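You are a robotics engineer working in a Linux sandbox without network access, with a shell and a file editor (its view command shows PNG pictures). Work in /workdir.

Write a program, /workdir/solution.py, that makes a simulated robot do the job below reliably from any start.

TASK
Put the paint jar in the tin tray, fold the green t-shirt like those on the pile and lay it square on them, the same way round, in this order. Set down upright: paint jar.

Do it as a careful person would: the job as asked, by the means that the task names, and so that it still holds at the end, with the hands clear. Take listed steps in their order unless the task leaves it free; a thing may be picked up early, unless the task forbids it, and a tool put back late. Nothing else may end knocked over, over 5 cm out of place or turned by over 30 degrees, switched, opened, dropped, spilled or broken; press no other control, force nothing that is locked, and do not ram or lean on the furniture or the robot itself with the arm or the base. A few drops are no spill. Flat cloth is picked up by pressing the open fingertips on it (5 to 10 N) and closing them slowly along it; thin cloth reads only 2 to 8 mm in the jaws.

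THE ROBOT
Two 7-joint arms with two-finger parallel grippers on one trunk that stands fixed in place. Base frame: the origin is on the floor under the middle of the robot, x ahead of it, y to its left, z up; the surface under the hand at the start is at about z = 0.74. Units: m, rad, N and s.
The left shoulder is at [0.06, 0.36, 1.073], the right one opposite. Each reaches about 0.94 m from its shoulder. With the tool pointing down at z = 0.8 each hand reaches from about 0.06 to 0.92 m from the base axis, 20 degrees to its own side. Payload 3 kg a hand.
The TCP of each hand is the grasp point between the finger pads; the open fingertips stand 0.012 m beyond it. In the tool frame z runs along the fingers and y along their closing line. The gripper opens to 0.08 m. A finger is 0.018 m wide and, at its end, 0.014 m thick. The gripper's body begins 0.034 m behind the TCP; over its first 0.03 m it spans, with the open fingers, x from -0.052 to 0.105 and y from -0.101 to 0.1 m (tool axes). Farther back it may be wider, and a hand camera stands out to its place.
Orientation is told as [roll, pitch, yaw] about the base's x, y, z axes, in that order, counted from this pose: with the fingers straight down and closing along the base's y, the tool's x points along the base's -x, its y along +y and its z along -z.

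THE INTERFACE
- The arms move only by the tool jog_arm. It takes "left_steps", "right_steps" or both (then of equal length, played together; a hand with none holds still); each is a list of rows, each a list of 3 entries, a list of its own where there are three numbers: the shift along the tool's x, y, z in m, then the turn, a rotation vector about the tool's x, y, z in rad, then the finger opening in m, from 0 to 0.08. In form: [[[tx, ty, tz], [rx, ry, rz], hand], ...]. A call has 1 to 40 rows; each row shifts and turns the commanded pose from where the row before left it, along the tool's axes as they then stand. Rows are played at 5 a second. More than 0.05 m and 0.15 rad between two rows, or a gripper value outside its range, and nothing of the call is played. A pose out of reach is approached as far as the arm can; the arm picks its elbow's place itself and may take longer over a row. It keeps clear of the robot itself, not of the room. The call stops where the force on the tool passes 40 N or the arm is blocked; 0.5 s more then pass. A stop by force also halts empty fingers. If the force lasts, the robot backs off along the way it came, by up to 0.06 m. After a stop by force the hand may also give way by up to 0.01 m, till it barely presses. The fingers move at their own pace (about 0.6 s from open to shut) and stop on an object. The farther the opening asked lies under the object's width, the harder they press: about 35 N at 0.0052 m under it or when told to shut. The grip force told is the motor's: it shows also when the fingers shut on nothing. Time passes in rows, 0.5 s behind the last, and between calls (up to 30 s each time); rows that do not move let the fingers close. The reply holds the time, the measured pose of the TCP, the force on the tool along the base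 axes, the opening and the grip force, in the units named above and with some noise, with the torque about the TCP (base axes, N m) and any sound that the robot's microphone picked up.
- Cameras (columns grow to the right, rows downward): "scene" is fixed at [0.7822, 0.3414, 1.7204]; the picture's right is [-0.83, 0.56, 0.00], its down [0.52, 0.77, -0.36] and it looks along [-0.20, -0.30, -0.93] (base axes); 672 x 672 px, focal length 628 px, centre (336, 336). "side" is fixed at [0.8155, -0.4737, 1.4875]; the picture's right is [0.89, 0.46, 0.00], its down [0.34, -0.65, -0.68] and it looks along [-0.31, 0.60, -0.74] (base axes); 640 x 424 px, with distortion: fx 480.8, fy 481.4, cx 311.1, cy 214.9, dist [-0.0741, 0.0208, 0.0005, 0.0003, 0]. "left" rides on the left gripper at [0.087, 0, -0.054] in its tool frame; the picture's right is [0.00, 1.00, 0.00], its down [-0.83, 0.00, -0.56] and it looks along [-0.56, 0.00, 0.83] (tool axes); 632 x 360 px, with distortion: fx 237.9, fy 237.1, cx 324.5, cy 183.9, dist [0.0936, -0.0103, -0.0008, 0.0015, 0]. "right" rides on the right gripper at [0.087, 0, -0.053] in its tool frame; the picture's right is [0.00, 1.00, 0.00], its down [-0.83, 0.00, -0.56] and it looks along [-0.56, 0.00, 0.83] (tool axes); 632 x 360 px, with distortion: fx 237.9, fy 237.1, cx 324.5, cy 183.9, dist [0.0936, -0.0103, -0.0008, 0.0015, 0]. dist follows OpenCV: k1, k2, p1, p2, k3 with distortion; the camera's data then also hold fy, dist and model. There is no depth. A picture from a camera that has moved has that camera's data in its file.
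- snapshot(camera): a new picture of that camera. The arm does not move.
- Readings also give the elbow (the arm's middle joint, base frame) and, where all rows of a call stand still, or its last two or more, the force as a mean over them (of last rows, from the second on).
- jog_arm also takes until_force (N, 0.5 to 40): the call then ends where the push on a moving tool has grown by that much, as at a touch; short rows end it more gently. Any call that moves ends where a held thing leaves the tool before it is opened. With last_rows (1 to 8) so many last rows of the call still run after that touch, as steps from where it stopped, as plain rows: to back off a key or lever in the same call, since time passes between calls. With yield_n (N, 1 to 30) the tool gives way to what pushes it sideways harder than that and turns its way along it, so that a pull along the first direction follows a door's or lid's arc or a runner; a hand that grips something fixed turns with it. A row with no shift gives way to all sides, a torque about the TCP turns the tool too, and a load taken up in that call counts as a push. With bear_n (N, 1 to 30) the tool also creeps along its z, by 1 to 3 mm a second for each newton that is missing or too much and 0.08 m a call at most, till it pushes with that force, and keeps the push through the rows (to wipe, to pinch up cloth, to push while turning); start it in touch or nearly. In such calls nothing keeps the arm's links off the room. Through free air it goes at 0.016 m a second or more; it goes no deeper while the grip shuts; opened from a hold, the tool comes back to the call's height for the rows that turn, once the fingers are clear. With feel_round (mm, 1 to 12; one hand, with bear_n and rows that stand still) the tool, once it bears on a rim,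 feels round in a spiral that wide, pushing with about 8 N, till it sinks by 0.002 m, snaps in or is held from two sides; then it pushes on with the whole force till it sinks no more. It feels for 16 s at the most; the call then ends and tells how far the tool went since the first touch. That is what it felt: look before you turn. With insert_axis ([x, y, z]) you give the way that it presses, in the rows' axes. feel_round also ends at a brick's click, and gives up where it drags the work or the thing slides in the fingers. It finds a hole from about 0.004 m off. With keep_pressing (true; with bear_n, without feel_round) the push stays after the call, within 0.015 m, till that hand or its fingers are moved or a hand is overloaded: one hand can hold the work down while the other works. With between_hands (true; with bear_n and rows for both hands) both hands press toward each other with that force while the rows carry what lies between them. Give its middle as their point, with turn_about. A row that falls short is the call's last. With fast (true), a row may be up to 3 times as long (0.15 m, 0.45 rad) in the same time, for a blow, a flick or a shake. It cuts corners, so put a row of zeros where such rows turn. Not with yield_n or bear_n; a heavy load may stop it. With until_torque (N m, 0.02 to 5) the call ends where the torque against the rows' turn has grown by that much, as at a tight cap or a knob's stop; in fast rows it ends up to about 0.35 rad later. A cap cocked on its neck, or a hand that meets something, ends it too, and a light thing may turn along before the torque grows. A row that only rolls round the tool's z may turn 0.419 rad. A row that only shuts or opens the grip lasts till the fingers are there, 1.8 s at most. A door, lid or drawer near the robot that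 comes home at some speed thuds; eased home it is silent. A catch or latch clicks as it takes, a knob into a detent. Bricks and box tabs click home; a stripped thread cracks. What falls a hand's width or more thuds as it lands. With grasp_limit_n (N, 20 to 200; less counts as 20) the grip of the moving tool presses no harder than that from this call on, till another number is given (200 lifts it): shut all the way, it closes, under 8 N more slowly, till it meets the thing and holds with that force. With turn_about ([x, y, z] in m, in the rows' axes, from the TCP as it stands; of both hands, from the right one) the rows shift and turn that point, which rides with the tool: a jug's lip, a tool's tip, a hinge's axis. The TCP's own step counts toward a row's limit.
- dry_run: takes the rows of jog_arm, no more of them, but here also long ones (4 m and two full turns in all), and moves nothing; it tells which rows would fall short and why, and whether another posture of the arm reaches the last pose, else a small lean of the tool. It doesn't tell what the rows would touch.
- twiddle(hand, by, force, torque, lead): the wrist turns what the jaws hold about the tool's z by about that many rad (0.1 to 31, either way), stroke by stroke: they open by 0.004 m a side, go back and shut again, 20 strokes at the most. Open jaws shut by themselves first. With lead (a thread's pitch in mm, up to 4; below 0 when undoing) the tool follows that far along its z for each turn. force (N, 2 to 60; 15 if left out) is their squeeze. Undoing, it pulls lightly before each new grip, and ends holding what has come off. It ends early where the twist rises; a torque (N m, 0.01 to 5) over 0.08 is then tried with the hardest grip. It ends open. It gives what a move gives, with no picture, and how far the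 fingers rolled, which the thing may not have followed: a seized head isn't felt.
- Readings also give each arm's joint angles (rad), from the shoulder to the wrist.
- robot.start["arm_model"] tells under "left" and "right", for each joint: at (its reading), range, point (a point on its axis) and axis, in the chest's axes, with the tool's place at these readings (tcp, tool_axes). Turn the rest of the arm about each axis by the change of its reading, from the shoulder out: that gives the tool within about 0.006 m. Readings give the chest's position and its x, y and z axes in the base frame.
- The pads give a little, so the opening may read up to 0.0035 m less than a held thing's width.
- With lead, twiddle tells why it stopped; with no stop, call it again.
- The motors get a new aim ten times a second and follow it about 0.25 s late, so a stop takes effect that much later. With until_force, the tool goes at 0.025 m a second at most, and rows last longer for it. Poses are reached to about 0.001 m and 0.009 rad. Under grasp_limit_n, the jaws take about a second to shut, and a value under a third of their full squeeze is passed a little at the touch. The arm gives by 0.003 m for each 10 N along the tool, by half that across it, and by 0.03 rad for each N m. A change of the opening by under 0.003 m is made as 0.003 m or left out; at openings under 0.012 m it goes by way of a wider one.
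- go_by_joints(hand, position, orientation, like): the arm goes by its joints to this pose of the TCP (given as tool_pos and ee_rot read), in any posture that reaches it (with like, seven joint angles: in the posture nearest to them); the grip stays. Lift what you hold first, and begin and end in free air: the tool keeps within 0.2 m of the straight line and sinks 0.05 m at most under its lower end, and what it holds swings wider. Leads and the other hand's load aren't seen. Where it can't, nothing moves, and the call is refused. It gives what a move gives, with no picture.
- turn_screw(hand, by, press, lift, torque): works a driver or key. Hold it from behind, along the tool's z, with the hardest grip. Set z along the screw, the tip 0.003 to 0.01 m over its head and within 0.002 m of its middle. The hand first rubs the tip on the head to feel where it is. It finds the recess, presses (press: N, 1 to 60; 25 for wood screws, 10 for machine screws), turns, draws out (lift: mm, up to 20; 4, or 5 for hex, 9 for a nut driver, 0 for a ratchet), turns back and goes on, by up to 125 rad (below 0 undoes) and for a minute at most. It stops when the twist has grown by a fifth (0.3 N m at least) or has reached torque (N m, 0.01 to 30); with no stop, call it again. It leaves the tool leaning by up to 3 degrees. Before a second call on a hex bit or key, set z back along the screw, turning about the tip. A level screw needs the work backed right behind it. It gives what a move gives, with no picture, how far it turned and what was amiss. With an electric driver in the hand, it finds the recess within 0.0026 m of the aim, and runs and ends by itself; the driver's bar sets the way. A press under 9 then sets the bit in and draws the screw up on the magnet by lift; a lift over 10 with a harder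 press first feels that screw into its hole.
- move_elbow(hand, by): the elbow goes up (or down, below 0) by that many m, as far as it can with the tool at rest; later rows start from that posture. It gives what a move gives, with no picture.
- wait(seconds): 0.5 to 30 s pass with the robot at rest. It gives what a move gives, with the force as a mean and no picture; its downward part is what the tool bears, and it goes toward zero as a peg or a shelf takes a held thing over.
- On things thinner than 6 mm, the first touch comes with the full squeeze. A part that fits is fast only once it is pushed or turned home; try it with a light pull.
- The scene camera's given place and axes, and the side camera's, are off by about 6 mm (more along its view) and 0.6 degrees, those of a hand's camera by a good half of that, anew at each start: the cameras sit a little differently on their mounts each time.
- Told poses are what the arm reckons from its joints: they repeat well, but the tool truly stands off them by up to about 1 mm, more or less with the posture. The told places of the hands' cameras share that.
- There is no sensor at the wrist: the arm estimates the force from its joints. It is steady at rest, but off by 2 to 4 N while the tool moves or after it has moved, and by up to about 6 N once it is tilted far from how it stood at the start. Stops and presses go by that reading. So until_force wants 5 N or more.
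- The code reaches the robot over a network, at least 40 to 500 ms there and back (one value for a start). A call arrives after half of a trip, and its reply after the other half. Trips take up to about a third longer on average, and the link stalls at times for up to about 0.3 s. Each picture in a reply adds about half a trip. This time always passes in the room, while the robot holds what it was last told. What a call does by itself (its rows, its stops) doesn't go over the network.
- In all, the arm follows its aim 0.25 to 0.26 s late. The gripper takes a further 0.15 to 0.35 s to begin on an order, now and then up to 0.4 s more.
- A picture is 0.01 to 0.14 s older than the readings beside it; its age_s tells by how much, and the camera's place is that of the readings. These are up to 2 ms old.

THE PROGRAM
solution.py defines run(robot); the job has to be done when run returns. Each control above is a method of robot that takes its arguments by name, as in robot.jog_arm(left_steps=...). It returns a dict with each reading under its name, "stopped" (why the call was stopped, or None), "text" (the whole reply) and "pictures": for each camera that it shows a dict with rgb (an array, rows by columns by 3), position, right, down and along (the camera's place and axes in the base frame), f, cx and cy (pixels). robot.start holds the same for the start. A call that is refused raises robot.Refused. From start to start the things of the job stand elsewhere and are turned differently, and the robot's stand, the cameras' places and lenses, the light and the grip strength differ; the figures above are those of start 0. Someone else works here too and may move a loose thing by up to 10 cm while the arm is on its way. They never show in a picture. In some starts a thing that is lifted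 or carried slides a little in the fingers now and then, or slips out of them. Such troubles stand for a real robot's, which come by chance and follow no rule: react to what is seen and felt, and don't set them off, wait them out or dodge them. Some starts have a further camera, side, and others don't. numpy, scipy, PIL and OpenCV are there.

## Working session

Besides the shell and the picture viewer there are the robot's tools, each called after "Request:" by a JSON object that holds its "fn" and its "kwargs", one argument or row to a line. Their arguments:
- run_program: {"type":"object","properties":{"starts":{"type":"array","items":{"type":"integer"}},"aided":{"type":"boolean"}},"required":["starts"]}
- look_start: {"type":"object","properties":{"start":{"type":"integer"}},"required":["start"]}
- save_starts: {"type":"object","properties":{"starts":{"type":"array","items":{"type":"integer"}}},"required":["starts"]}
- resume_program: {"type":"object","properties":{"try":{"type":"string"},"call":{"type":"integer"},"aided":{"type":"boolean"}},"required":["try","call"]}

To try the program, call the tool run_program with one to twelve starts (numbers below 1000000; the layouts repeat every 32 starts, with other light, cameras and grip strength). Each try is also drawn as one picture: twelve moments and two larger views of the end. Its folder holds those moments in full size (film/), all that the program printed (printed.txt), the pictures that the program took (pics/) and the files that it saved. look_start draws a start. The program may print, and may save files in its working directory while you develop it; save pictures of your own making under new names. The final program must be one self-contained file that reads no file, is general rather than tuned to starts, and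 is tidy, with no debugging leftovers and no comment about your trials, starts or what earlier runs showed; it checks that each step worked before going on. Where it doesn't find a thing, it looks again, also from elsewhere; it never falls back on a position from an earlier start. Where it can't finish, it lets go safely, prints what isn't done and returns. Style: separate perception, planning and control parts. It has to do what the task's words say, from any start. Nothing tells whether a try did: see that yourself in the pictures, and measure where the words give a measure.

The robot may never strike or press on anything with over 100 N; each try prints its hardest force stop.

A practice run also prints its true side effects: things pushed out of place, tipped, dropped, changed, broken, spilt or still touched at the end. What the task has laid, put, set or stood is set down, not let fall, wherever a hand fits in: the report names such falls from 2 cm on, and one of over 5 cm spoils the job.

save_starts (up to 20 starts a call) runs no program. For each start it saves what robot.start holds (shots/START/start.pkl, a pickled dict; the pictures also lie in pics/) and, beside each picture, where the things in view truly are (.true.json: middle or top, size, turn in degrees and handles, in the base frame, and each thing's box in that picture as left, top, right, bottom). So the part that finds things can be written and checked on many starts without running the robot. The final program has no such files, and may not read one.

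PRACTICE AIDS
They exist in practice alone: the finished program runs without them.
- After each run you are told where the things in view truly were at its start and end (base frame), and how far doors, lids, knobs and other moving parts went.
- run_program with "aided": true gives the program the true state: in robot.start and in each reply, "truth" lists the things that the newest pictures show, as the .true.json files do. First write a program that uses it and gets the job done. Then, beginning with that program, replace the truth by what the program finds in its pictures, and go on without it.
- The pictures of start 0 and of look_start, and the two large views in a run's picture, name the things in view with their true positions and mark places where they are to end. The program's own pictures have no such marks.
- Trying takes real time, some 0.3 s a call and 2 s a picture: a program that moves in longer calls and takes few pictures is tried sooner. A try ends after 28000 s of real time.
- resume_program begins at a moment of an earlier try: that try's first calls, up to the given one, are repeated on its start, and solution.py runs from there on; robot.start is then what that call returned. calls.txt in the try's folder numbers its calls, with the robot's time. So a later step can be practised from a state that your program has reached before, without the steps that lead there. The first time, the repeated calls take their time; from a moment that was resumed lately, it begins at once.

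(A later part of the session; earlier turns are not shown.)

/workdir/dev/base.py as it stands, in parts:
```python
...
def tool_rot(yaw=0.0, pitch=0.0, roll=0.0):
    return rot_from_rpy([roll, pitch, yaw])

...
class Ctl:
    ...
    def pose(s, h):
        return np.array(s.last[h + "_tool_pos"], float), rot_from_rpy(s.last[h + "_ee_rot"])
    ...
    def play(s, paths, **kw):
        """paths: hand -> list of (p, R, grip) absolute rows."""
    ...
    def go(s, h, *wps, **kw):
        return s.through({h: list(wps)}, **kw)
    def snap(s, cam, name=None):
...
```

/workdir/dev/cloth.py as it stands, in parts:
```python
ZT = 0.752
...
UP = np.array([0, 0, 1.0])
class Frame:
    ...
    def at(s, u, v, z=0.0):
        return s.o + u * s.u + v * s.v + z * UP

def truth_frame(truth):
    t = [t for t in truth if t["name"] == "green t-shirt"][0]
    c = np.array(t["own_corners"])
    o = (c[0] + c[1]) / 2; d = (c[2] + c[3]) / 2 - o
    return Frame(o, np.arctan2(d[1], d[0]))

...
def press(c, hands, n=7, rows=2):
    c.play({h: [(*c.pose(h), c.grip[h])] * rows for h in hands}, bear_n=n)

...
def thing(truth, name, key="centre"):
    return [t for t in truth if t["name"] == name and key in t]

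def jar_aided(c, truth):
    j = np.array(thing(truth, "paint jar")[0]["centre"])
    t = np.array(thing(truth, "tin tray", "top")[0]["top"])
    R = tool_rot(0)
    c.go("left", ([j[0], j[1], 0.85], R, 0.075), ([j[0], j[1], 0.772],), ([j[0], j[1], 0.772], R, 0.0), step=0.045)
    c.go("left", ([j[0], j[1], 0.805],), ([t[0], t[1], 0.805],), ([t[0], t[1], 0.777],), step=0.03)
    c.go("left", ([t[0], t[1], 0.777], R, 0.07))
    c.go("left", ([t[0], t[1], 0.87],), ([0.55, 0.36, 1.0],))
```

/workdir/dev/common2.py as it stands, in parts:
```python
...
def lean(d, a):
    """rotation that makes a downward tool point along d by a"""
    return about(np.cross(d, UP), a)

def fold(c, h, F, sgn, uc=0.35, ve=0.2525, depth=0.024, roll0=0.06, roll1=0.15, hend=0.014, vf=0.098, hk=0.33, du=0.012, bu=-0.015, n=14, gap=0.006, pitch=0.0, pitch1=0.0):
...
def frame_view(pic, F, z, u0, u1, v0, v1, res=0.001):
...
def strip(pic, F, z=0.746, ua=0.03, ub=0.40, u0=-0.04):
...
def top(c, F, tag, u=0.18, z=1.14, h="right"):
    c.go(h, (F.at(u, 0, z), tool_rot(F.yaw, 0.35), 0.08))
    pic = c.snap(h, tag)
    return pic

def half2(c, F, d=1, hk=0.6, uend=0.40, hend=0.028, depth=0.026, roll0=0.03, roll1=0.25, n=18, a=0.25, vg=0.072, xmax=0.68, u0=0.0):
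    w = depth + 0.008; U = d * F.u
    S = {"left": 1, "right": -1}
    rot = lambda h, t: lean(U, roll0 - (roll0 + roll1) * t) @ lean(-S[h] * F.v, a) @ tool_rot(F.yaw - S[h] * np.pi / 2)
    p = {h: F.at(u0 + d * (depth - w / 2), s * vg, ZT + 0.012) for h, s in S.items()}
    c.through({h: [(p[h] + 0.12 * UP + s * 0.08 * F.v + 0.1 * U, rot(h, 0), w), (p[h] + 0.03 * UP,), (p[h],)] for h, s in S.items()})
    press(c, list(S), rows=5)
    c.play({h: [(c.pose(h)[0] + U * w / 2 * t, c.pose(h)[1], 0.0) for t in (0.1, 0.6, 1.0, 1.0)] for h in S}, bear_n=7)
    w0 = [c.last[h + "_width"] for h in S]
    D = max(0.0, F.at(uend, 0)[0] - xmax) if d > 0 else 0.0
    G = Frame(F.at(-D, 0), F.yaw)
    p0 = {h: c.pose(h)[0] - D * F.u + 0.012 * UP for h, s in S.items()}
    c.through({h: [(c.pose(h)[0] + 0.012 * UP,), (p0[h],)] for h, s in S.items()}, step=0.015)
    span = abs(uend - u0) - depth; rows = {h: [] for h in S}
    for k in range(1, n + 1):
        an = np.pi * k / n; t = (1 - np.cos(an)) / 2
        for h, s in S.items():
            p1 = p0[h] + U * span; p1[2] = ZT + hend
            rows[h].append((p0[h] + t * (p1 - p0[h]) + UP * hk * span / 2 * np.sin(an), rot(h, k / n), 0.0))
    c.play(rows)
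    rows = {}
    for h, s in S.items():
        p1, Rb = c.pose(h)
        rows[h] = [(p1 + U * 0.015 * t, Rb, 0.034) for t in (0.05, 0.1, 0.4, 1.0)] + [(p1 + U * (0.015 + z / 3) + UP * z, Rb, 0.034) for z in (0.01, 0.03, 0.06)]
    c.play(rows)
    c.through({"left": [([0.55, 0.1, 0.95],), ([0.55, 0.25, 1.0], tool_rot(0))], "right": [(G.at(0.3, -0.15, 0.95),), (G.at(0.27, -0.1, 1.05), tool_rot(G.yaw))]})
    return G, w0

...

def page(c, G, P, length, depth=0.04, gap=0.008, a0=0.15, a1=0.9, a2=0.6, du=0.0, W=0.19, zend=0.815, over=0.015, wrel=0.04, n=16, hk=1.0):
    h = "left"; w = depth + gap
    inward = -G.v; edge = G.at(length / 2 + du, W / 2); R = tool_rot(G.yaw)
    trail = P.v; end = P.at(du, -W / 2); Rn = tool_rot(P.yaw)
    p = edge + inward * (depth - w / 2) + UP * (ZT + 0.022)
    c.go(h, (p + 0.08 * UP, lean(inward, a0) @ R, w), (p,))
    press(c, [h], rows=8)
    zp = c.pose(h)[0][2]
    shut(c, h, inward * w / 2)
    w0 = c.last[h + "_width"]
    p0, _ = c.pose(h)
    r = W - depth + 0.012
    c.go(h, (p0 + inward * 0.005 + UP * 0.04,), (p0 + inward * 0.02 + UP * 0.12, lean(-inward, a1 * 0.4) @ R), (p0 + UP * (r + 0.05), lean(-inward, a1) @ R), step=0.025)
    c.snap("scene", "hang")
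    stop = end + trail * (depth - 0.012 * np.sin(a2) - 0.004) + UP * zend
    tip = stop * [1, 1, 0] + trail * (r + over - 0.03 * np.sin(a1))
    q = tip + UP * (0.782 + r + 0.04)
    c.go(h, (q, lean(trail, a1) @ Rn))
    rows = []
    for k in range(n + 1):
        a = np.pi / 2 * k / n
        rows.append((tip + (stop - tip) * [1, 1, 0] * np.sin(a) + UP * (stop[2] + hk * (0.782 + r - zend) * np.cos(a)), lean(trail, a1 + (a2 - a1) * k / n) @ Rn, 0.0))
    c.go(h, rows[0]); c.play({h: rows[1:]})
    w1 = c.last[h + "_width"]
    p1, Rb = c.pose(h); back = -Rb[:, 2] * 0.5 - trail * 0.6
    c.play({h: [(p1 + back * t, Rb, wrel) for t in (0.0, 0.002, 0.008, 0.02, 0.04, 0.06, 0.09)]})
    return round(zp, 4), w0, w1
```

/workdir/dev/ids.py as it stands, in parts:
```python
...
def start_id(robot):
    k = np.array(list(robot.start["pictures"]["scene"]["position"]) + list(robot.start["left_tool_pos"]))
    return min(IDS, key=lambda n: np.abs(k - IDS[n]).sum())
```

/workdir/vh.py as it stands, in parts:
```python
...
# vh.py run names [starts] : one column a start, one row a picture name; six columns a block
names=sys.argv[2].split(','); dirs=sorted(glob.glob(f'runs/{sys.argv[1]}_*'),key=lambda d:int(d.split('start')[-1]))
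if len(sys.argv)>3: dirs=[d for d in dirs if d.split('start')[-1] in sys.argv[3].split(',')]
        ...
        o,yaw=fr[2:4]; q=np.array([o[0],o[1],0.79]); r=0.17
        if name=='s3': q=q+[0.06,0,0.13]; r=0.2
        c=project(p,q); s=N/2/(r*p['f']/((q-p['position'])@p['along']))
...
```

View /workdir/tmp/a.png

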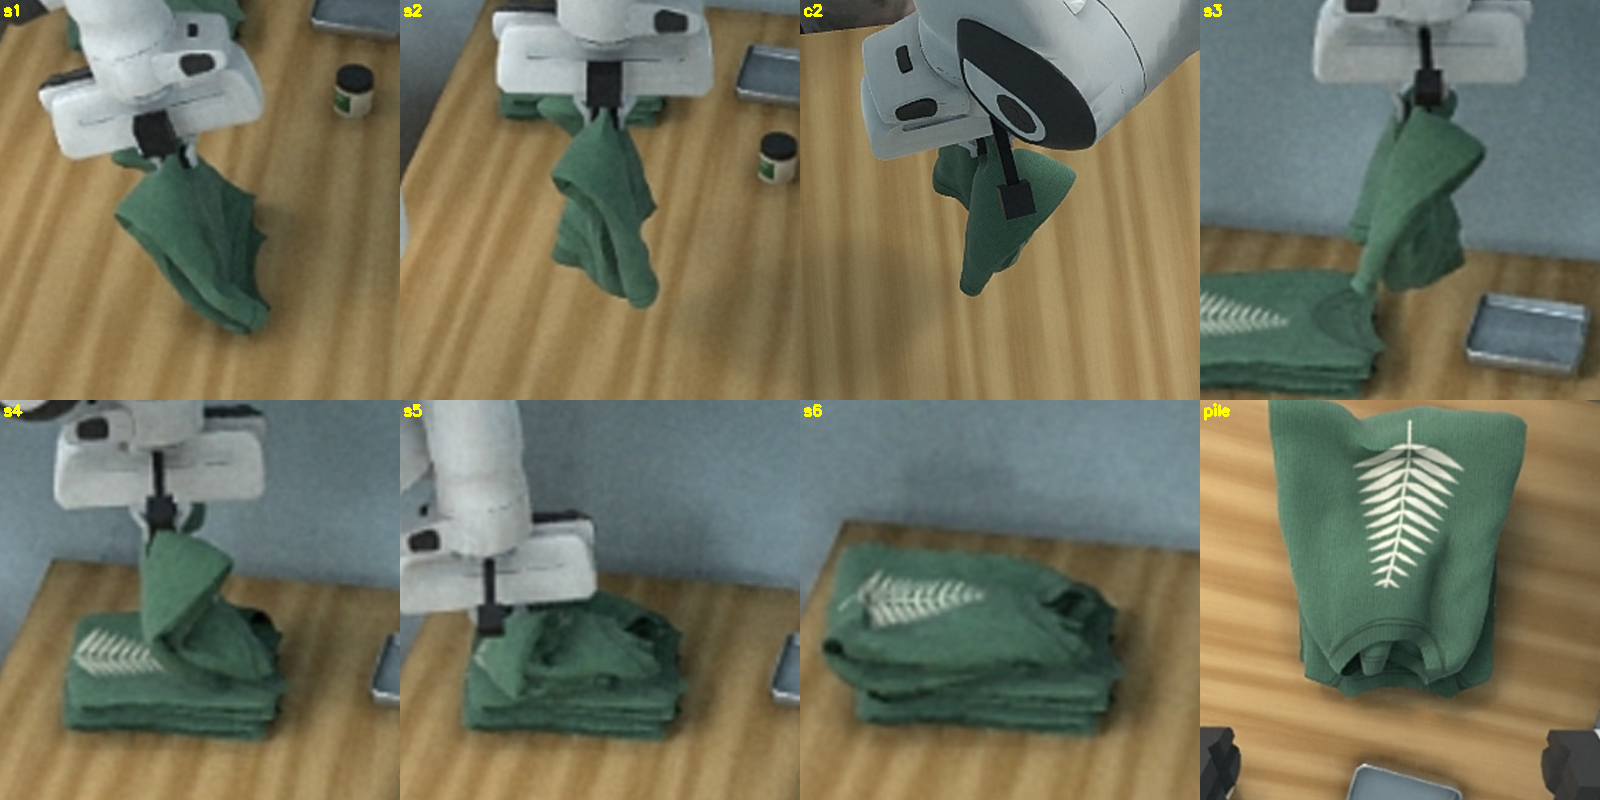

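```bash
cd /workdir && python3 vh.py 015 s3,pile,pile2
```

```text
(no output)
```

View /workdir/tmp/a.png

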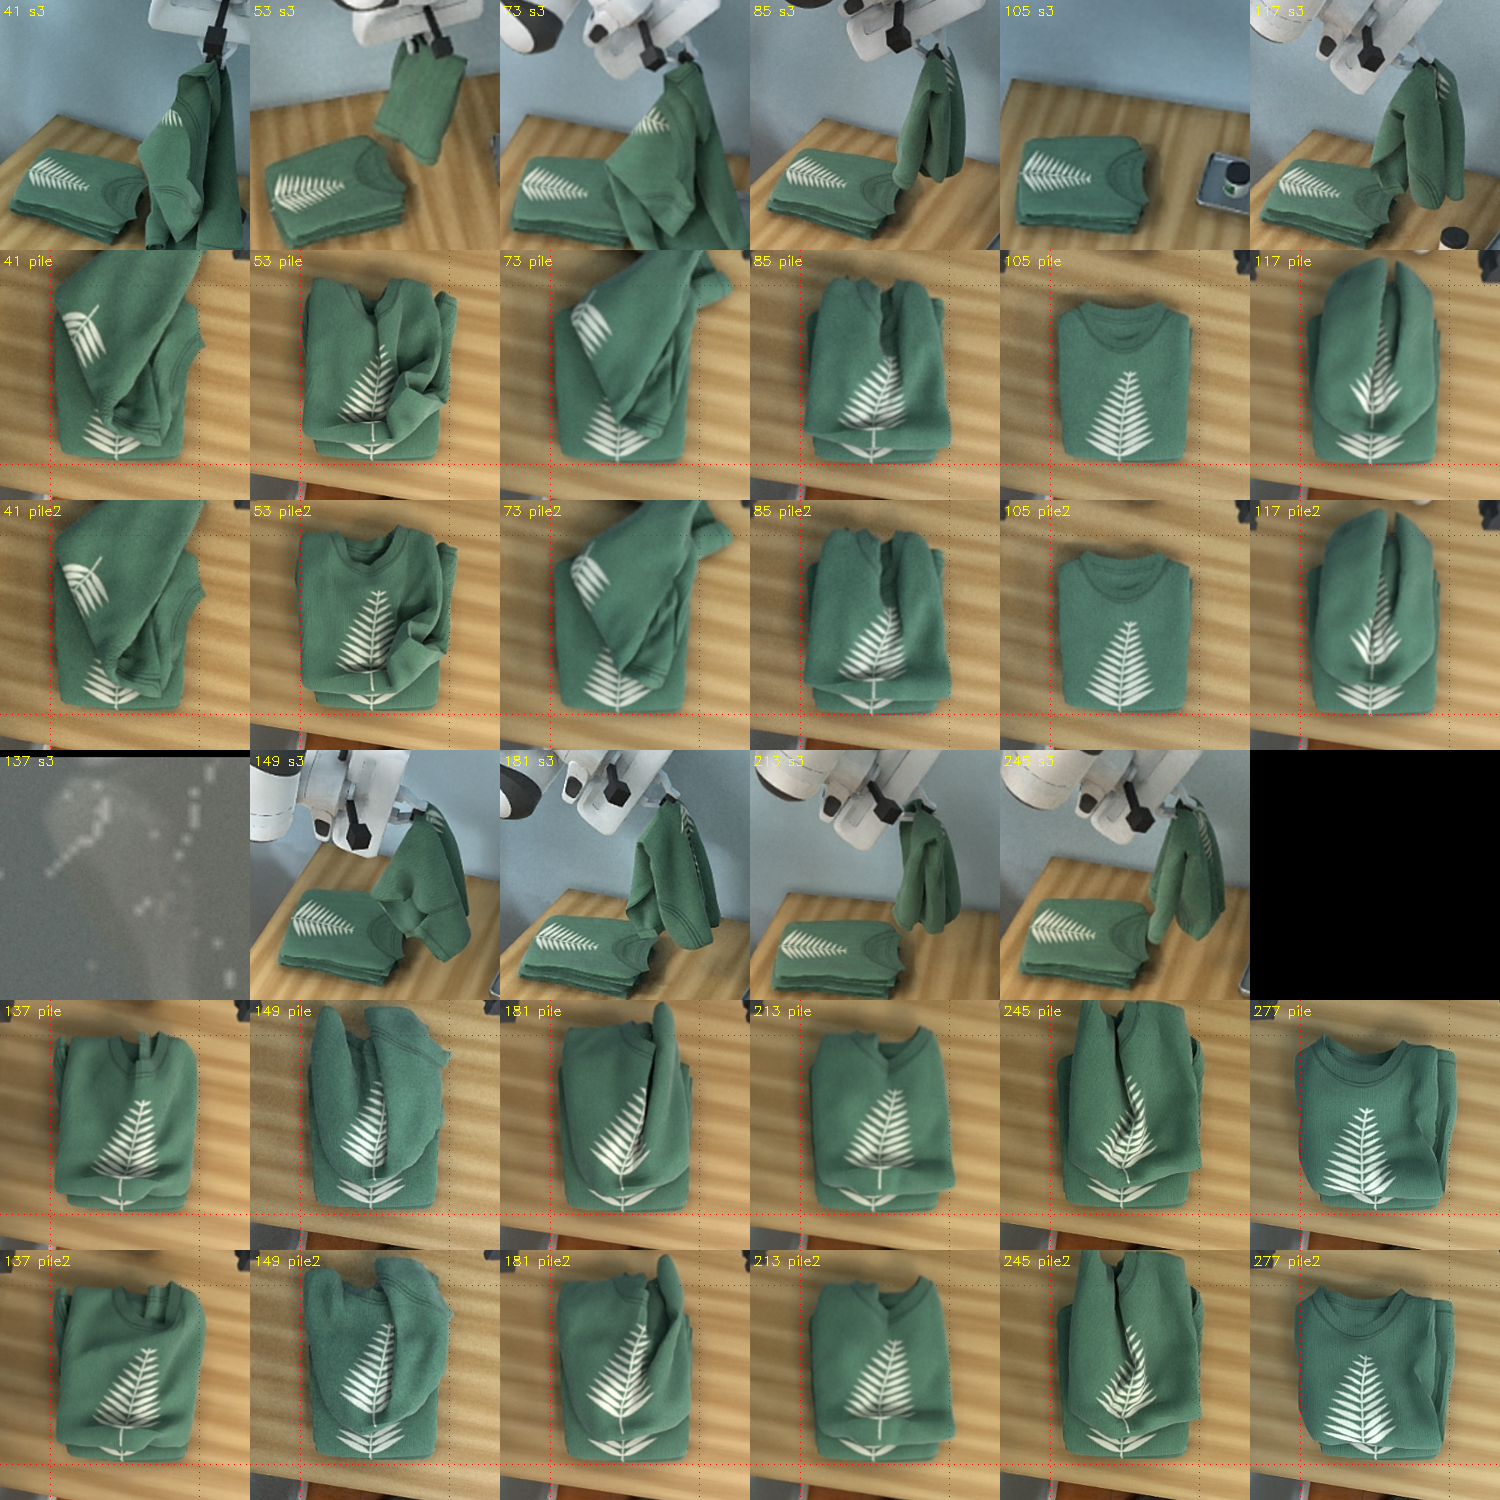

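```bash
cd /workdir && python3 - <<'E'
s=open('/workdir/dev/common2.py').read()
s=s.replace("xmax=0.68, u0=0.0):","xmax=0.66, u0=0.0, dv=0.0):").replace("p1 = p0[h] + U * span; p1[2]","p1 = p0[h] + U * span + dv * F.v; p1[2]")
a=s.index('def page(')
new='''def page(c, G, P, length, edge_v, depth=0.045, gap=0.008, a0=0.0, a1=0.9, a2=0.5, du=0.0, W=0.19, zend=0.815, over=0.015, wrel=0.04, n=16, hk=1.0, force=7, scoop=0.0, keep=1.0):
    h = "left"; w = depth + gap
    inward = -G.v; edge = G.at(length / 2 + du, edge_v); R = tool_rot(G.yaw)
    trail = P.v; end = P.at(du, -W / 2); Rn = tool_rot(P.yaw)
    p = edge + inward * (depth - w / 2) + UP * (ZT + 0.018)
    c.go(h, (p + 0.08 * UP, lean(inward, a0) @ R, w), (p,))
    press(c, [h], n=force, rows=7)
    p, Q = c.pose(h); zp = p[2]
    if scoop:
        A = p + Q[:, 2] * 0.012 - Q[:, 1] * w / 2
        for g, a in ((w - 0.012, a0 + (scoop - a0) * 0.25), (w - 0.024, a0 + (scoop - a0) * 0.6), (0.0, scoop)):
            Q2 = lean(inward, a) @ R; q = A - Q2[:, 2] * 0.012 + Q2[:, 1] * max(g, 0.008) / 2
            p, Q = c.pose(h); rv = Rot.from_matrix(Q.T @ Q2).as_rotvec()
            c.play({h: [(p + (q - p) * t, Q @ Rot.from_rotvec(rv * t).as_matrix(), g) for t in ((0.3, 1.0) if g else (0.1, 0.6, 1.0, 1.0))]}, bear_n=force)
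    else:
        c.play({h: [(p + inward * keep * (w / 2 - 0.004) * t, Q, 0.0) for t in (0.1, 0.6, 1.0, 1.0)]}, bear_n=force)
    w0 = c.last[h + "_width"]
    p0, _ = c.pose(h)
    r = W - depth + 0.02
    c.go(h, (p0 + UP * 0.04,), (p0 + UP * 0.1, R), step=0.025)
    c.snap("side", "s1")
    stop = end + trail * (depth - 0.012 * np.sin(a2) - 0.008) + UP * zend
    tip = stop * [1, 1, 0] + trail * (r + over - 0.03 * np.sin(a1) - 0.008)
    q = tip + UP * (0.782 + r + 0.04)
    c.go(h, (p0 + UP * (r + 0.04) + [-0.02, 0.03, 0], R), (q - trail * 0.12, lean(trail, a1) @ Rn), (q,), step=0.03)
    c.snap("side", "s3")
    rows = []
    for k in range(n + 1):
        a = np.pi / 2 * k / n
        rows.append((tip + (stop - tip) * [1, 1, 0] * np.sin(a) + UP * (stop[2] + hk * (0.782 + r - zend) * np.cos(a)), lean(trail, a1 + (a2 - a1) * k / n) @ Rn, 0.0))
    c.go(h, rows[0]); c.play({h: rows[1:]})
    w1 = c.last[h + "_width"]
    p1, Rb = c.pose(h); back = -Rb[:, 2] * 0.5 - trail * 0.6
    c.play({h: [(p1 + back * t, Rb, wrel) for t in (0.0, 0.002, 0.008, 0.02, 0.04, 0.06, 0.09)]})
    return round(float(zp), 4), w0, w1
'''
s=s[:a]+new+'''
def jar_aided(c, truth):
    j = np.array(thing(truth, "paint jar")[0]["centre"])
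    t = np.array(thing(truth, "tin tray", "top")[0]["top"])
    R = tool_rot(0)
    c.go("left", ([j[0] - 0.04, j[1], 0.9], R, 0.075), step=0.045); c.snap("left")
    j = np.array((thing(c.truth, "paint jar") or [dict(centre=j)])[0]["centre"])
    c.go("left", ([j[0], j[1], 0.83],), ([j[0], j[1], 0.772],), ([j[0], j[1], 0.772], R, 0.0), step=0.045)
    c.go("left", ([j[0], j[1], 0.805],), ([t[0], t[1], 0.805],), ([t[0], t[1], 0.777],), step=0.03)
    c.go("left", ([t[0], t[1], 0.777], R, 0.07))
    c.go("left", ([t[0], t[1], 0.87],), ([0.55, 0.33, 1.0],))
'''
open('/workdir/dev/common2.py','w').write(s)
E
cat > dev/e13.py <<'E'

VAR = {53: (-0.008, {}), 85: (-0.008, dict(a1=0.0, a2=0.3)), 117: (-0.008, dict(a0=0.15)), 149: (-0.008, dict(force=15, a0=0.08)), 181: (-0.008, dict(depth=0.06, a0=0.08)), 213: (-0.008, dict(depth=0.06, a1=0.0, a2=0.3, a0=0.08)),
       245: (-0.02, dict(a0=0.08)), 277: (-0.008, dict(a0=0.12, scoop=0.35)),
       41: (-0.008, dict(a2=0.8, zend=0.82, a0=0.08)), 73: (-0.008, dict(gap=-0.014, depth=0.06, keep=0.5)), 105: (-0.008, dict(depth=0.033, a0=0.15)), 137: (-0.008, dict(du=0.02, a0=0.12, gap=0.02))}
def run(robot):
    c = Ctl(robot); truth = robot.start["truth"]
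    F = truth_frame(truth); dv, v = VAR[start_id(robot)]
    t = max(thing(truth, "folded green t-shirt"), key=lambda t: t["centre"][2])
    P = Frame(t["centre"], np.radians(t["yaw"] + 90))
    jar_aided(c, truth)
    ws = [fold(c, "right", F, sgn, du=0.02, vf=0.099) for sgn in (-1, 1)]
    G, wh0, wt0, ln = strip(top(c, F, "strip"), F)
    G, wsh = half2(c, G, uend=0.385, dv=dv, vg=min(0.072, wh0 / 2 - 0.02), a=0.3)
    pic = top(c, G, "packet", u=0.27, z=1.08)
    H, wh, wt, ln = strip(pic, G, z=0.75, ua=0.26, ub=0.40, u0=0.1)
    m, us, vs = frame_view(pic, H, 0.748, ln / 2 - 0.01, ln / 2 + 0.01, -0.2, 0.2)
    pickle.dump((G.o, G.yaw, P.o, P.yaw), open("frame.pkl", "wb"))
    print(dv, v, "strip %.3f %.3f packet w %.3f %.3f len %.3f" % (wh0, wt0, wh, wt, ln))
    c.go("right", ([0.45, -0.55, 1.1], tool_rot(-0.3)))
    print(page(c, H, P, ln, vs[m.any(0)].max(), **v))
    top(c, P, "pile", u=0.0, z=1.05, h="left"); c.snap("side", "s6")
E
cat dev/base.py dev/cloth.py dev/ids.py dev/common2.py dev/e13.py > solution.py; python3 -c "import solution"
sed -i "s/if name=='s3': q=q+\[0.06,0,0.13\]; r=0.2/if name=='s3': q=q+[0.0,0.07,0.11]; r=0.17\n        if name=='s1': o,yaw=fr[:2]; q=np.array([o[0]+0.33*np.cos(yaw),o[1]+0.33*np.sin(yaw)+0.03,0.79]); r=0.17/" vh.py
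sed -i "s#glob.glob(f'runs/{sys.argv\[1\]}_\*')#glob.glob('runs/%s_*'%(sys.argv[1] if sys.argv[1]!='last' else sorted(glob.glob('runs/*'))[-1][5:8]))#" vh.py; grep -n "glob.glob" vh.py
```

```text
5:names=sys.argv[2].split(','); dirs=sorted(glob.glob('runs/%s_*'%(sys.argv[1] if sys.argv[1]!='last' else sorted(glob.glob('runs/*'))[-1][5:8])),key=lambda d:int(d.split('start')[-1]))
```

Request:
{"fn": "run_program", "kwargs": {
  "starts": [53,85,117,149,181,213,245,277,41,73,105,137],
  "aided": true
}}

```text
start 53: the program ran to its end; ended at 92 s after 41 calls; force stops 0; side effects: none; picture: runs/016_start53/film.png
truly, at the start (base frame, m): paint jar middle [0.758, 0.176, 0.764], turned 106.0 degrees; tin tray top [0.853, 0.301, 0.744], turned -98.0 degrees; green t-shirt middle [0.608, -0.168, 0.742], its own corners (two of the hem, then the upper outer ends) [[0.387, -0.348, 0.742], [0.367, -0.016, 0.742], [0.706, 0.091, 0.743], [0.738, -0.412, 0.743]], the middle of its top edge [0.81, -0.155, 0.742], 100% lying open; folded green t-shirt middle [0.512, 0.299, 0.771], turned -81.0 degrees; folded green t-shirt middle [0.514, 0.297, 0.75], turned -83.0 degrees; tin tray middle [0.853, 0.301, 0.75], turned -98.0 degrees
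truly, at the end (base frame, m): paint jar middle [0.852, 0.301, 0.768], turned 106.0 degrees; tin tray top [0.853, 0.301, 0.744], turned -98.0 degrees; green t-shirt middle [0.504, 0.306, 0.803], its own corners (two of the hem, then the upper outer ends) [[0.589, 0.33, 0.783], [0.566, 0.252, 0.783], [0.533, 0.339, 0.814], [0.548, 0.376, 0.792]], the middle of its top edge [0.603, 0.337, 0.783], 23% lying open; folded green t-shirt middle [0.512, 0.299, 0.771], turned -81.0 degrees; folded green t-shirt middle [0.514, 0.297, 0.75], turned -83.0 degrees
-0.008 {} strip 0.175 0.194 packet w 0.186 0.191 len 0.221
(0.763, 0.0068, 0.0066)

start 85: the program ran to its end; ended at 94 s after 41 calls; force stops 0; side effects: none; picture: runs/016_start85/film.png
truly, at the start (base frame, m): paint jar middle [0.758, 0.176, 0.764], turned 106.0 degrees; tin tray top [0.853, 0.301, 0.744], turned -98.0 degrees; green t-shirt middle [0.608, -0.168, 0.742], its own corners (two of the hem, then the upper outer ends) [[0.387, -0.348, 0.742], [0.367, -0.016, 0.742], [0.706, 0.091, 0.743], [0.739, -0.412, 0.743]], the middle of its top edge [0.811, -0.155, 0.742], 100% lying open; folded green t-shirt middle [0.512, 0.299, 0.771], turned -81.0 degrees; folded green t-shirt middle [0.514, 0.297, 0.75], turned -83.0 degrees
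truly, at the end (base frame, m): paint jar middle [0.85, 0.303, 0.768], turned 107.0 degrees; tin tray top [0.853, 0.301, 0.744], turned -98.0 degrees; green t-shirt middle [0.503, 0.302, 0.803], its own corners (two of the hem, then the upper outer ends) [[0.608, 0.323, 0.785], [0.603, 0.228, 0.785], [0.517, 0.341, 0.816], [0.498, 0.367, 0.812]], the middle of its top edge [0.597, 0.359, 0.793], 24% lying open; folded green t-shirt middle [0.512, 0.299, 0.771], turned -81.0 degrees; folded green t-shirt middle [0.514, 0.297, 0.75], turned -83.0 degrees
-0.008 {'a1': 0.0, 'a2': 0.3} strip 0.205 0.196 packet w 0.204 0.214 len 0.223
SHORT left 78.2 [ 0.5984 -0.1068  0.8533] [ 0.6002 -0.1077  0.8582] [0.468, 0.792, 0.309, 1.499, -0.278, 0.897, 0.906]
(0.758, 0.0077, 0.0075)

start 117: the program ran to its end; ended at 96 s after 41 calls; force stops 0; side effects: none; picture: runs/016_start117/film.png
truly, at the start (base frame, m): paint jar middle [0.758, 0.176, 0.764], turned 106.0 degrees; tin tray top [0.853, 0.301, 0.744], turned -98.0 degrees; green t-shirt middle [0.608, -0.168, 0.742], its own corners (two of the hem, then the upper outer ends) [[0.387, -0.348, 0.742], [0.367, -0.016, 0.742], [0.706, 0.091, 0.743], [0.738, -0.412, 0.743]], the middle of its top edge [0.81, -0.155, 0.742], 100% lying open; folded green t-shirt middle [0.512, 0.299, 0.771], turned -81.0 degrees; folded green t-shirt middle [0.514, 0.297, 0.75], turned -83.0 degrees; tin tray middle [0.853, 0.301, 0.75], turned -98.0 degrees
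truly, at the end (base frame, m): paint jar middle [0.852, 0.301, 0.768], turned 106.0 degrees; tin tray top [0.853, 0.301, 0.744], turned -98.0 degrees; green t-shirt middle [0.5, 0.293, 0.801], its own corners (two of the hem, then the upper outer ends) [[0.577, 0.366, 0.783], [0.573, 0.26, 0.783], [0.53, 0.339, 0.813], [0.515, 0.365, 0.795]], the middle of its top edge [0.6, 0.318, 0.783], 25% lying open; folded green t-shirt middle [0.512, 0.299, 0.771], turned -81.0 degrees; folded green t-shirt middle [0.514, 0.297, 0.75], turned -83.0 degrees
SHORT right 21.0 [ 0.7422 -0.1283  0.7607] [ 0.74438657 -0.12854573  0.766     ] [0.419, 0.986, -0.086, 1.36, -0.103, 0.843, 0.377]
SHORT right 35.9 [ 0.7469 -0.1917  0.7665] [ 0.74818066 -0.18942762  0.771     ] [0.134, 0.904, 0.099, 1.52, 0.099, 0.702, 0.059]
-0.008 {'a0': 0.15} strip 0.183 0.193 packet w 0.184 0.190 len 0.224
(0.7614, 0.0099, 0.0072)

start 149: the program ran to its end; ended at 93 s after 41 calls; force stops 0; side effects: none; picture: runs/016_start149/film.png
truly, at the start (base frame, m): paint jar middle [0.758, 0.176, 0.764], turned 106.0 degrees; tin tray top [0.853, 0.301, 0.744], turned -98.0 degrees; green t-shirt middle [0.608, -0.168, 0.742], its own corners (two of the hem, then the upper outer ends) [[0.387, -0.348, 0.742], [0.367, -0.016, 0.742], [0.706, 0.091, 0.743], [0.738, -0.412, 0.743]], the middle of its top edge [0.81, -0.155, 0.742], 100% lying open; folded green t-shirt middle [0.512, 0.299, 0.771], turned -81.0 degrees; folded green t-shirt middle [0.514, 0.297, 0.75], turned -83.0 degrees; tin tray middle [0.853, 0.301, 0.75], turned -98.0 degrees
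truly, at the end (base frame, m): paint jar middle [0.852, 0.3, 0.768], turned 106.0 degrees; tin tray top [0.853, 0.301, 0.744], turned -98.0 degrees; green t-shirt middle [0.505, 0.298, 0.8], its own corners (two of the hem, then the upper outer ends) [[0.603, 0.348, 0.783], [0.576, 0.227, 0.798], [0.523, 0.345, 0.811], [0.495, 0.323, 0.802]], the middle of its top edge [0.612, 0.323, 0.787], 25% lying open; folded green t-shirt middle [0.512, 0.299, 0.771], turned -81.0 degrees; folded green t-shirt middle [0.514, 0.297, 0.75], turned -83.0 degrees
-0.008 {'force': 15, 'a0': 0.08} strip 0.184 0.195 packet w 0.187 0.192 len 0.230
SHORT left 74.0 [ 0.5978 -0.1156  0.8505] [ 0.6003 -0.1159  0.86  ] [0.531, 0.806, 0.248, 1.463, -0.225, 0.909, 0.927]
(0.7582, 0.0069, 0.0063)

start 181: the program ran to its end; ended at 89 s after 41 calls; force stops 0; side effects: none; picture: runs/016_start181/film.png
truly, at the start (base frame, m): paint jar middle [0.758, 0.176, 0.764], turned 106.0 degrees; tin tray top [0.853, 0.301, 0.744], turned -98.0 degrees; green t-shirt middle [0.608, -0.168, 0.742], its own corners (two of the hem, then the upper outer ends) [[0.387, -0.348, 0.742], [0.367, -0.016, 0.742], [0.706, 0.091, 0.743], [0.738, -0.412, 0.743]], the middle of its top edge [0.81, -0.155, 0.742], 100% lying open; folded green t-shirt middle [0.512, 0.299, 0.771], turned -81.0 degrees; folded green t-shirt middle [0.514, 0.297, 0.75], turned -83.0 degrees
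truly, at the end (base frame, m): paint jar middle [0.708, 0.232, 0.764], turned 110.0 degrees; tin tray top [0.853, 0.301, 0.744], turned -98.0 degrees; green t-shirt middle [0.503, 0.303, 0.803], its own corners (two of the hem, then the upper outer ends) [[0.6, 0.362, 0.783], [0.58, 0.243, 0.798], [0.517, 0.343, 0.809], [0.502, 0.358, 0.794]], the middle of its top edge [0.6, 0.339, 0.798], 22% lying open; folded green t-shirt middle [0.512, 0.299, 0.771], turned -81.0 degrees; folded green t-shirt middle [0.514, 0.297, 0.75], turned -83.0 degrees
-0.008 {'depth': 0.06, 'a0': 0.08} strip 0.168 0.191 packet w 0.179 0.189 len 0.221
(0.7609, 0.0082, 0.0076)

start 213: the program ran to its end; ended at 104 s after 41 calls; force stops 0; side effects: none; picture: runs/016_start213/film.png
truly, at the start (base frame, m): paint jar middle [0.758, 0.176, 0.764], turned 106.0 degrees; tin tray top [0.853, 0.301, 0.744], turned -98.0 degrees; green t-shirt middle [0.608, -0.168, 0.742], its own corners (two of the hem, then the upper outer ends) [[0.387, -0.348, 0.742], [0.367, -0.016, 0.742], [0.706, 0.091, 0.743], [0.738, -0.412, 0.743]], the middle of its top edge [0.81, -0.155, 0.742], 100% lying open; folded green t-shirt middle [0.512, 0.299, 0.771], turned -81.0 degrees; folded green t-shirt middle [0.514, 0.297, 0.75], turned -83.0 degrees; tin tray middle [0.853, 0.301, 0.75], turned -98.0 degrees
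truly, at the end (base frame, m): paint jar middle [0.851, 0.301, 0.768], turned 106.0 degrees; tin tray top [0.853, 0.301, 0.744], turned -98.0 degrees; green t-shirt middle [0.502, 0.292, 0.798], its own corners (two of the hem, then the upper outer ends) [[0.595, 0.342, 0.784], [0.581, 0.223, 0.786], [0.532, 0.32, 0.805], [0.494, 0.357, 0.795]], the middle of its top edge [0.61, 0.317, 0.783], 25% lying open; folded green t-shirt middle [0.512, 0.299, 0.771], turned -81.0 degrees; folded green t-shirt middle [0.514, 0.297, 0.75], turned -83.0 degrees
-0.008 {'depth': 0.06, 'a1': 0.0, 'a2': 0.3, 'a0': 0.08} strip 0.182 0.200 packet w 0.189 0.198 len 0.226
(0.7582, 0.0099, 0.0096)

start 245: the program ran to its end; ended at 99 s after 41 calls; force stops 0; side effects: none; picture: runs/016_start245/film.png
truly, at the start (base frame, m): paint jar middle [0.758, 0.176, 0.764], turned 106.0 degrees; tin tray top [0.853, 0.301, 0.744], turned -98.0 degrees; green t-shirt middle [0.608, -0.168, 0.742], its own corners (two of the hem, then the upper outer ends) [[0.387, -0.348, 0.742], [0.367, -0.016, 0.742], [0.706, 0.091, 0.743], [0.738, -0.412, 0.743]], the middle of its top edge [0.81, -0.155, 0.742], 100% lying open; folded green t-shirt middle [0.512, 0.299, 0.771], turned -81.0 degrees; folded green t-shirt middle [0.514, 0.297, 0.75], turned -83.0 degrees; tin tray middle [0.853, 0.301, 0.75], turned -98.0 degrees
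truly, at the end (base frame, m): paint jar middle [0.852, 0.301, 0.768], turned 106.0 degrees; tin tray top [0.853, 0.301, 0.744], turned -98.0 degrees; green t-shirt middle [0.501, 0.295, 0.8], its own corners (two of the hem, then the upper outer ends) [[0.586, 0.305, 0.803], [0.565, 0.267, 0.783], [0.534, 0.341, 0.801], [0.519, 0.323, 0.794]], the middle of its top edge [0.6, 0.314, 0.785], 23% lying open; folded green t-shirt middle [0.512, 0.299, 0.771], turned -81.0 degrees; folded green t-shirt middle [0.514, 0.297, 0.75], turned -83.0 degrees
SHORT right 34.8 [ 0.7469 -0.19    0.7661] [ 0.74818066 -0.18942762  0.771     ] [0.138, 0.906, 0.098, 1.52, 0.112, 0.698, 0.052]
-0.02 {'a0': 0.08} strip 0.179 0.194 packet w 0.191 0.205 len 0.227
(0.7588, 0.0083, 0.0075)

start 277: the program ran to its end; ended at 91 s after 43 calls; force stops 0; side effects: none; picture: runs/016_start277/film.png
truly, at the start (base frame, m): paint jar middle [0.758, 0.176, 0.764], turned 106.0 degrees; tin tray top [0.853, 0.301, 0.744], turned -98.0 degrees; green t-shirt middle [0.608, -0.168, 0.742], its own corners (two of the hem, then the upper outer ends) [[0.387, -0.348, 0.742], [0.367, -0.016, 0.742], [0.706, 0.091, 0.743], [0.738, -0.412, 0.743]], the middle of its top edge [0.81, -0.155, 0.742], 100% lying open; folded green t-shirt middle [0.512, 0.299, 0.771], turned -81.0 degrees; folded green t-shirt middle [0.514, 0.297, 0.75], turned -83.0 degrees; tin tray middle [0.853, 0.301, 0.75], turned -98.0 degrees
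truly, at the end (base frame, m): paint jar middle [0.852, 0.303, 0.768], turned 106.0 degrees; tin tray top [0.853, 0.301, 0.744], turned -98.0 degrees; green t-shirt middle [0.511, 0.297, 0.8], its own corners (two of the hem, then the upper outer ends) [[0.613, 0.309, 0.79], [0.49, 0.293, 0.804], [0.498, 0.266, 0.83], [0.536, 0.369, 0.804]], the middle of its top edge [0.61, 0.39, 0.784], 23% lying open; folded green t-shirt middle [0.512, 0.299, 0.771], turned -81.0 degrees; folded green t-shirt middle [0.514, 0.297, 0.75], turned -83.0 degrees
-0.008 {'a0': 0.12, 'scoop': 0.35} strip 0.252 0.269 packet w 0.317 0.273 len 0.223
(0.757, 0.0035, 0.0035)

start 41: the program ran to its end; ended at 99 s after 41 calls; force stops 0; side effects: none; picture: runs/016_start41/film.png
truly, at the start (base frame, m): paint jar middle [0.743, 0.203, 0.764], turned -86.0 degrees; tin tray top [0.742, 0.406, 0.744], turned -95.0 degrees; green t-shirt middle [0.558, -0.112, 0.742], its own corners (two of the hem, then the upper outer ends) [[0.35, -0.308, 0.742], [0.307, 0.022, 0.742], [0.639, 0.153, 0.743], [0.705, -0.347, 0.743]], the middle of its top edge [0.759, -0.086, 0.742], 100% lying open; folded green t-shirt middle [0.484, 0.356, 0.771], turned -79.0 degrees; folded green t-shirt middle [0.487, 0.354, 0.75], turned -82.0 degrees; tin tray middle [0.742, 0.406, 0.75], turned -95.0 degrees
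truly, at the end (base frame, m): paint jar middle [0.741, 0.405, 0.768], turned -87.0 degrees; tin tray top [0.742, 0.406, 0.744], turned -95.0 degrees; green t-shirt middle [0.472, 0.358, 0.804], its own corners (two of the hem, then the upper outer ends) [[0.563, 0.376, 0.783], [0.535, 0.352, 0.787], [0.489, 0.417, 0.81], [0.461, 0.387, 0.794]], the middle of its top edge [0.564, 0.405, 0.786], 21% lying open; folded green t-shirt middle [0.484, 0.356, 0.771], turned -79.0 degrees; folded green t-shirt middle [0.487, 0.354, 0.75], turned -82.0 degrees; tin tray middle [0.742, 0.406, 0.75], turned -95.0 degrees
-0.008 {'a2': 0.8, 'zend': 0.82, 'a0': 0.08} strip 0.173 0.190 packet w 0.184 0.190 len 0.217
(0.7616, 0.0072, 0.0065)

start 73: the program ran to its end; ended at 86 s after 41 calls; force stops 0; side effects: none; picture: runs/016_start73/film.png
truly, at the start (base frame, m): paint jar middle [0.743, 0.203, 0.764], turned -86.0 degrees; tin tray top [0.742, 0.406, 0.744], turned -95.0 degrees; green t-shirt middle [0.558, -0.112, 0.742], its own corners (two of the hem, then the upper outer ends) [[0.35, -0.308, 0.742], [0.307, 0.022, 0.742], [0.639, 0.153, 0.743], [0.705, -0.347, 0.743]], the middle of its top edge [0.759, -0.086, 0.742], 100% lying open; folded green t-shirt middle [0.484, 0.356, 0.771], turned -79.0 degrees; folded green t-shirt middle [0.487, 0.354, 0.75], turned -82.0 degrees; tin tray middle [0.742, 0.406, 0.75], turned -95.0 degrees
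truly, at the end (base frame, m): paint jar middle [0.741, 0.407, 0.768], turned -86.0 degrees; tin tray top [0.742, 0.406, 0.744], turned -95.0 degrees; green t-shirt middle [0.477, 0.372, 0.808], its own corners (two of the hem, then the upper outer ends) [[0.577, 0.403, 0.783], [0.521, 0.361, 0.784], [0.492, 0.419, 0.827], [0.475, 0.425, 0.813]], the middle of its top edge [0.567, 0.424, 0.786], 20% lying open; folded green t-shirt middle [0.484, 0.356, 0.771], turned -79.0 degrees; folded green t-shirt middle [0.487, 0.354, 0.75], turned -82.0 degrees; tin tray middle [0.742, 0.406, 0.75], turned -95.0 degrees
-0.008 {'gap': -0.014, 'depth': 0.06, 'keep': 0.5} strip 0.182 0.200 packet w 0.194 0.202 len 0.232
(0.7625, 0.0049, 0.0049)

start 105: the program ran to its end; ended at 85 s after 41 calls; force stops 0; side effects: none; picture: runs/016_start105/film.png
truly, at the start (base frame, m): paint jar middle [0.743, 0.203, 0.764], turned -86.0 degrees; tin tray top [0.742, 0.406, 0.744], turned -95.0 degrees; green t-shirt middle [0.558, -0.112, 0.742], its own corners (two of the hem, then the upper outer ends) [[0.351, -0.308, 0.742], [0.307, 0.022, 0.742], [0.639, 0.153, 0.743], [0.705, -0.347, 0.743]], the middle of its top edge [0.759, -0.085, 0.742], 100% lying open; folded green t-shirt middle [0.484, 0.356, 0.771], turned -79.0 degrees; folded green t-shirt middle [0.486, 0.354, 0.75], turned -82.0 degrees; tin tray middle [0.742, 0.406, 0.75], turned -95.0 degrees
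truly, at the end (base frame, m): paint jar middle [0.741, 0.407, 0.768], turned -86.0 degrees; tin tray top [0.742, 0.406, 0.744], turned -95.0 degrees; green t-shirt middle [0.479, 0.335, 0.801], its own corners (two of the hem, then the upper outer ends) [[0.556, 0.237, 0.763], [0.409, 0.255, 0.797], [0.497, 0.369, 0.795], [0.559, 0.261, 0.784]], the middle of its top edge [0.541, 0.391, 0.819], 23% lying open; folded green t-shirt middle [0.484, 0.356, 0.771], turned -79.0 degrees; folded green t-shirt middle [0.486, 0.354, 0.75], turned -82.0 degrees; tin tray middle [0.742, 0.406, 0.75], turned -95.0 degrees
SHORT right 20.1 [ 0.6898 -0.0641  0.7611] [ 0.69166278 -0.06358995  0.766     ] [0.51, 0.911, -0.054, 1.499, -0.145, 0.787, 0.447]
-0.008 {'depth': 0.033, 'a0': 0.15} strip 0.178 0.199 packet w 0.190 0.198 len 0.231
(0.758, 0.0039, 0.0036)

start 137: the program ran to its end; ended at 94 s after 41 calls; force stops 0; side effects: none; picture: runs/016_start137/film.png
truly, at the start (base frame, m): paint jar middle [0.743, 0.203, 0.764], turned -86.0 degrees; tin tray top [0.742, 0.406, 0.744], turned -95.0 degrees; green t-shirt middle [0.558, -0.112, 0.742], its own corners (two of the hem, then the upper outer ends) [[0.35, -0.308, 0.742], [0.307, 0.022, 0.742], [0.639, 0.153, 0.743], [0.705, -0.347, 0.743]], the middle of its top edge [0.759, -0.086, 0.742], 100% lying open; folded green t-shirt middle [0.484, 0.356, 0.771], turned -79.0 degrees; folded green t-shirt middle [0.487, 0.354, 0.75], turned -82.0 degrees; tin tray middle [0.742, 0.406, 0.75], turned -95.0 degrees
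truly, at the end (base frame, m): paint jar middle [0.742, 0.407, 0.768], turned -86.0 degrees; tin tray top [0.742, 0.406, 0.744], turned -95.0 degrees; green t-shirt middle [0.495, 0.367, 0.805], its own corners (two of the hem, then the upper outer ends) [[0.604, 0.428, 0.782], [0.551, 0.31, 0.783], [0.521, 0.416, 0.804], [0.505, 0.407, 0.795]], the middle of its top edge [0.587, 0.377, 0.786], 21% lying open; folded green t-shirt middle [0.484, 0.356, 0.771], turned -79.0 degrees; folded green t-shirt middle [0.487, 0.354, 0.75], turned -82.0 degrees; tin tray middle [0.742, 0.406, 0.75], turned -95.0 degrees
-0.008 {'du': 0.02, 'a0': 0.12, 'gap': 0.02} strip 0.172 0.190 packet w 0.180 0.189 len 0.223
(0.7578, 0.009, 0.0075)
```

```bash
cd /workdir && python3 vh.py last packet,s3,pile
```

```text
(no output)
```

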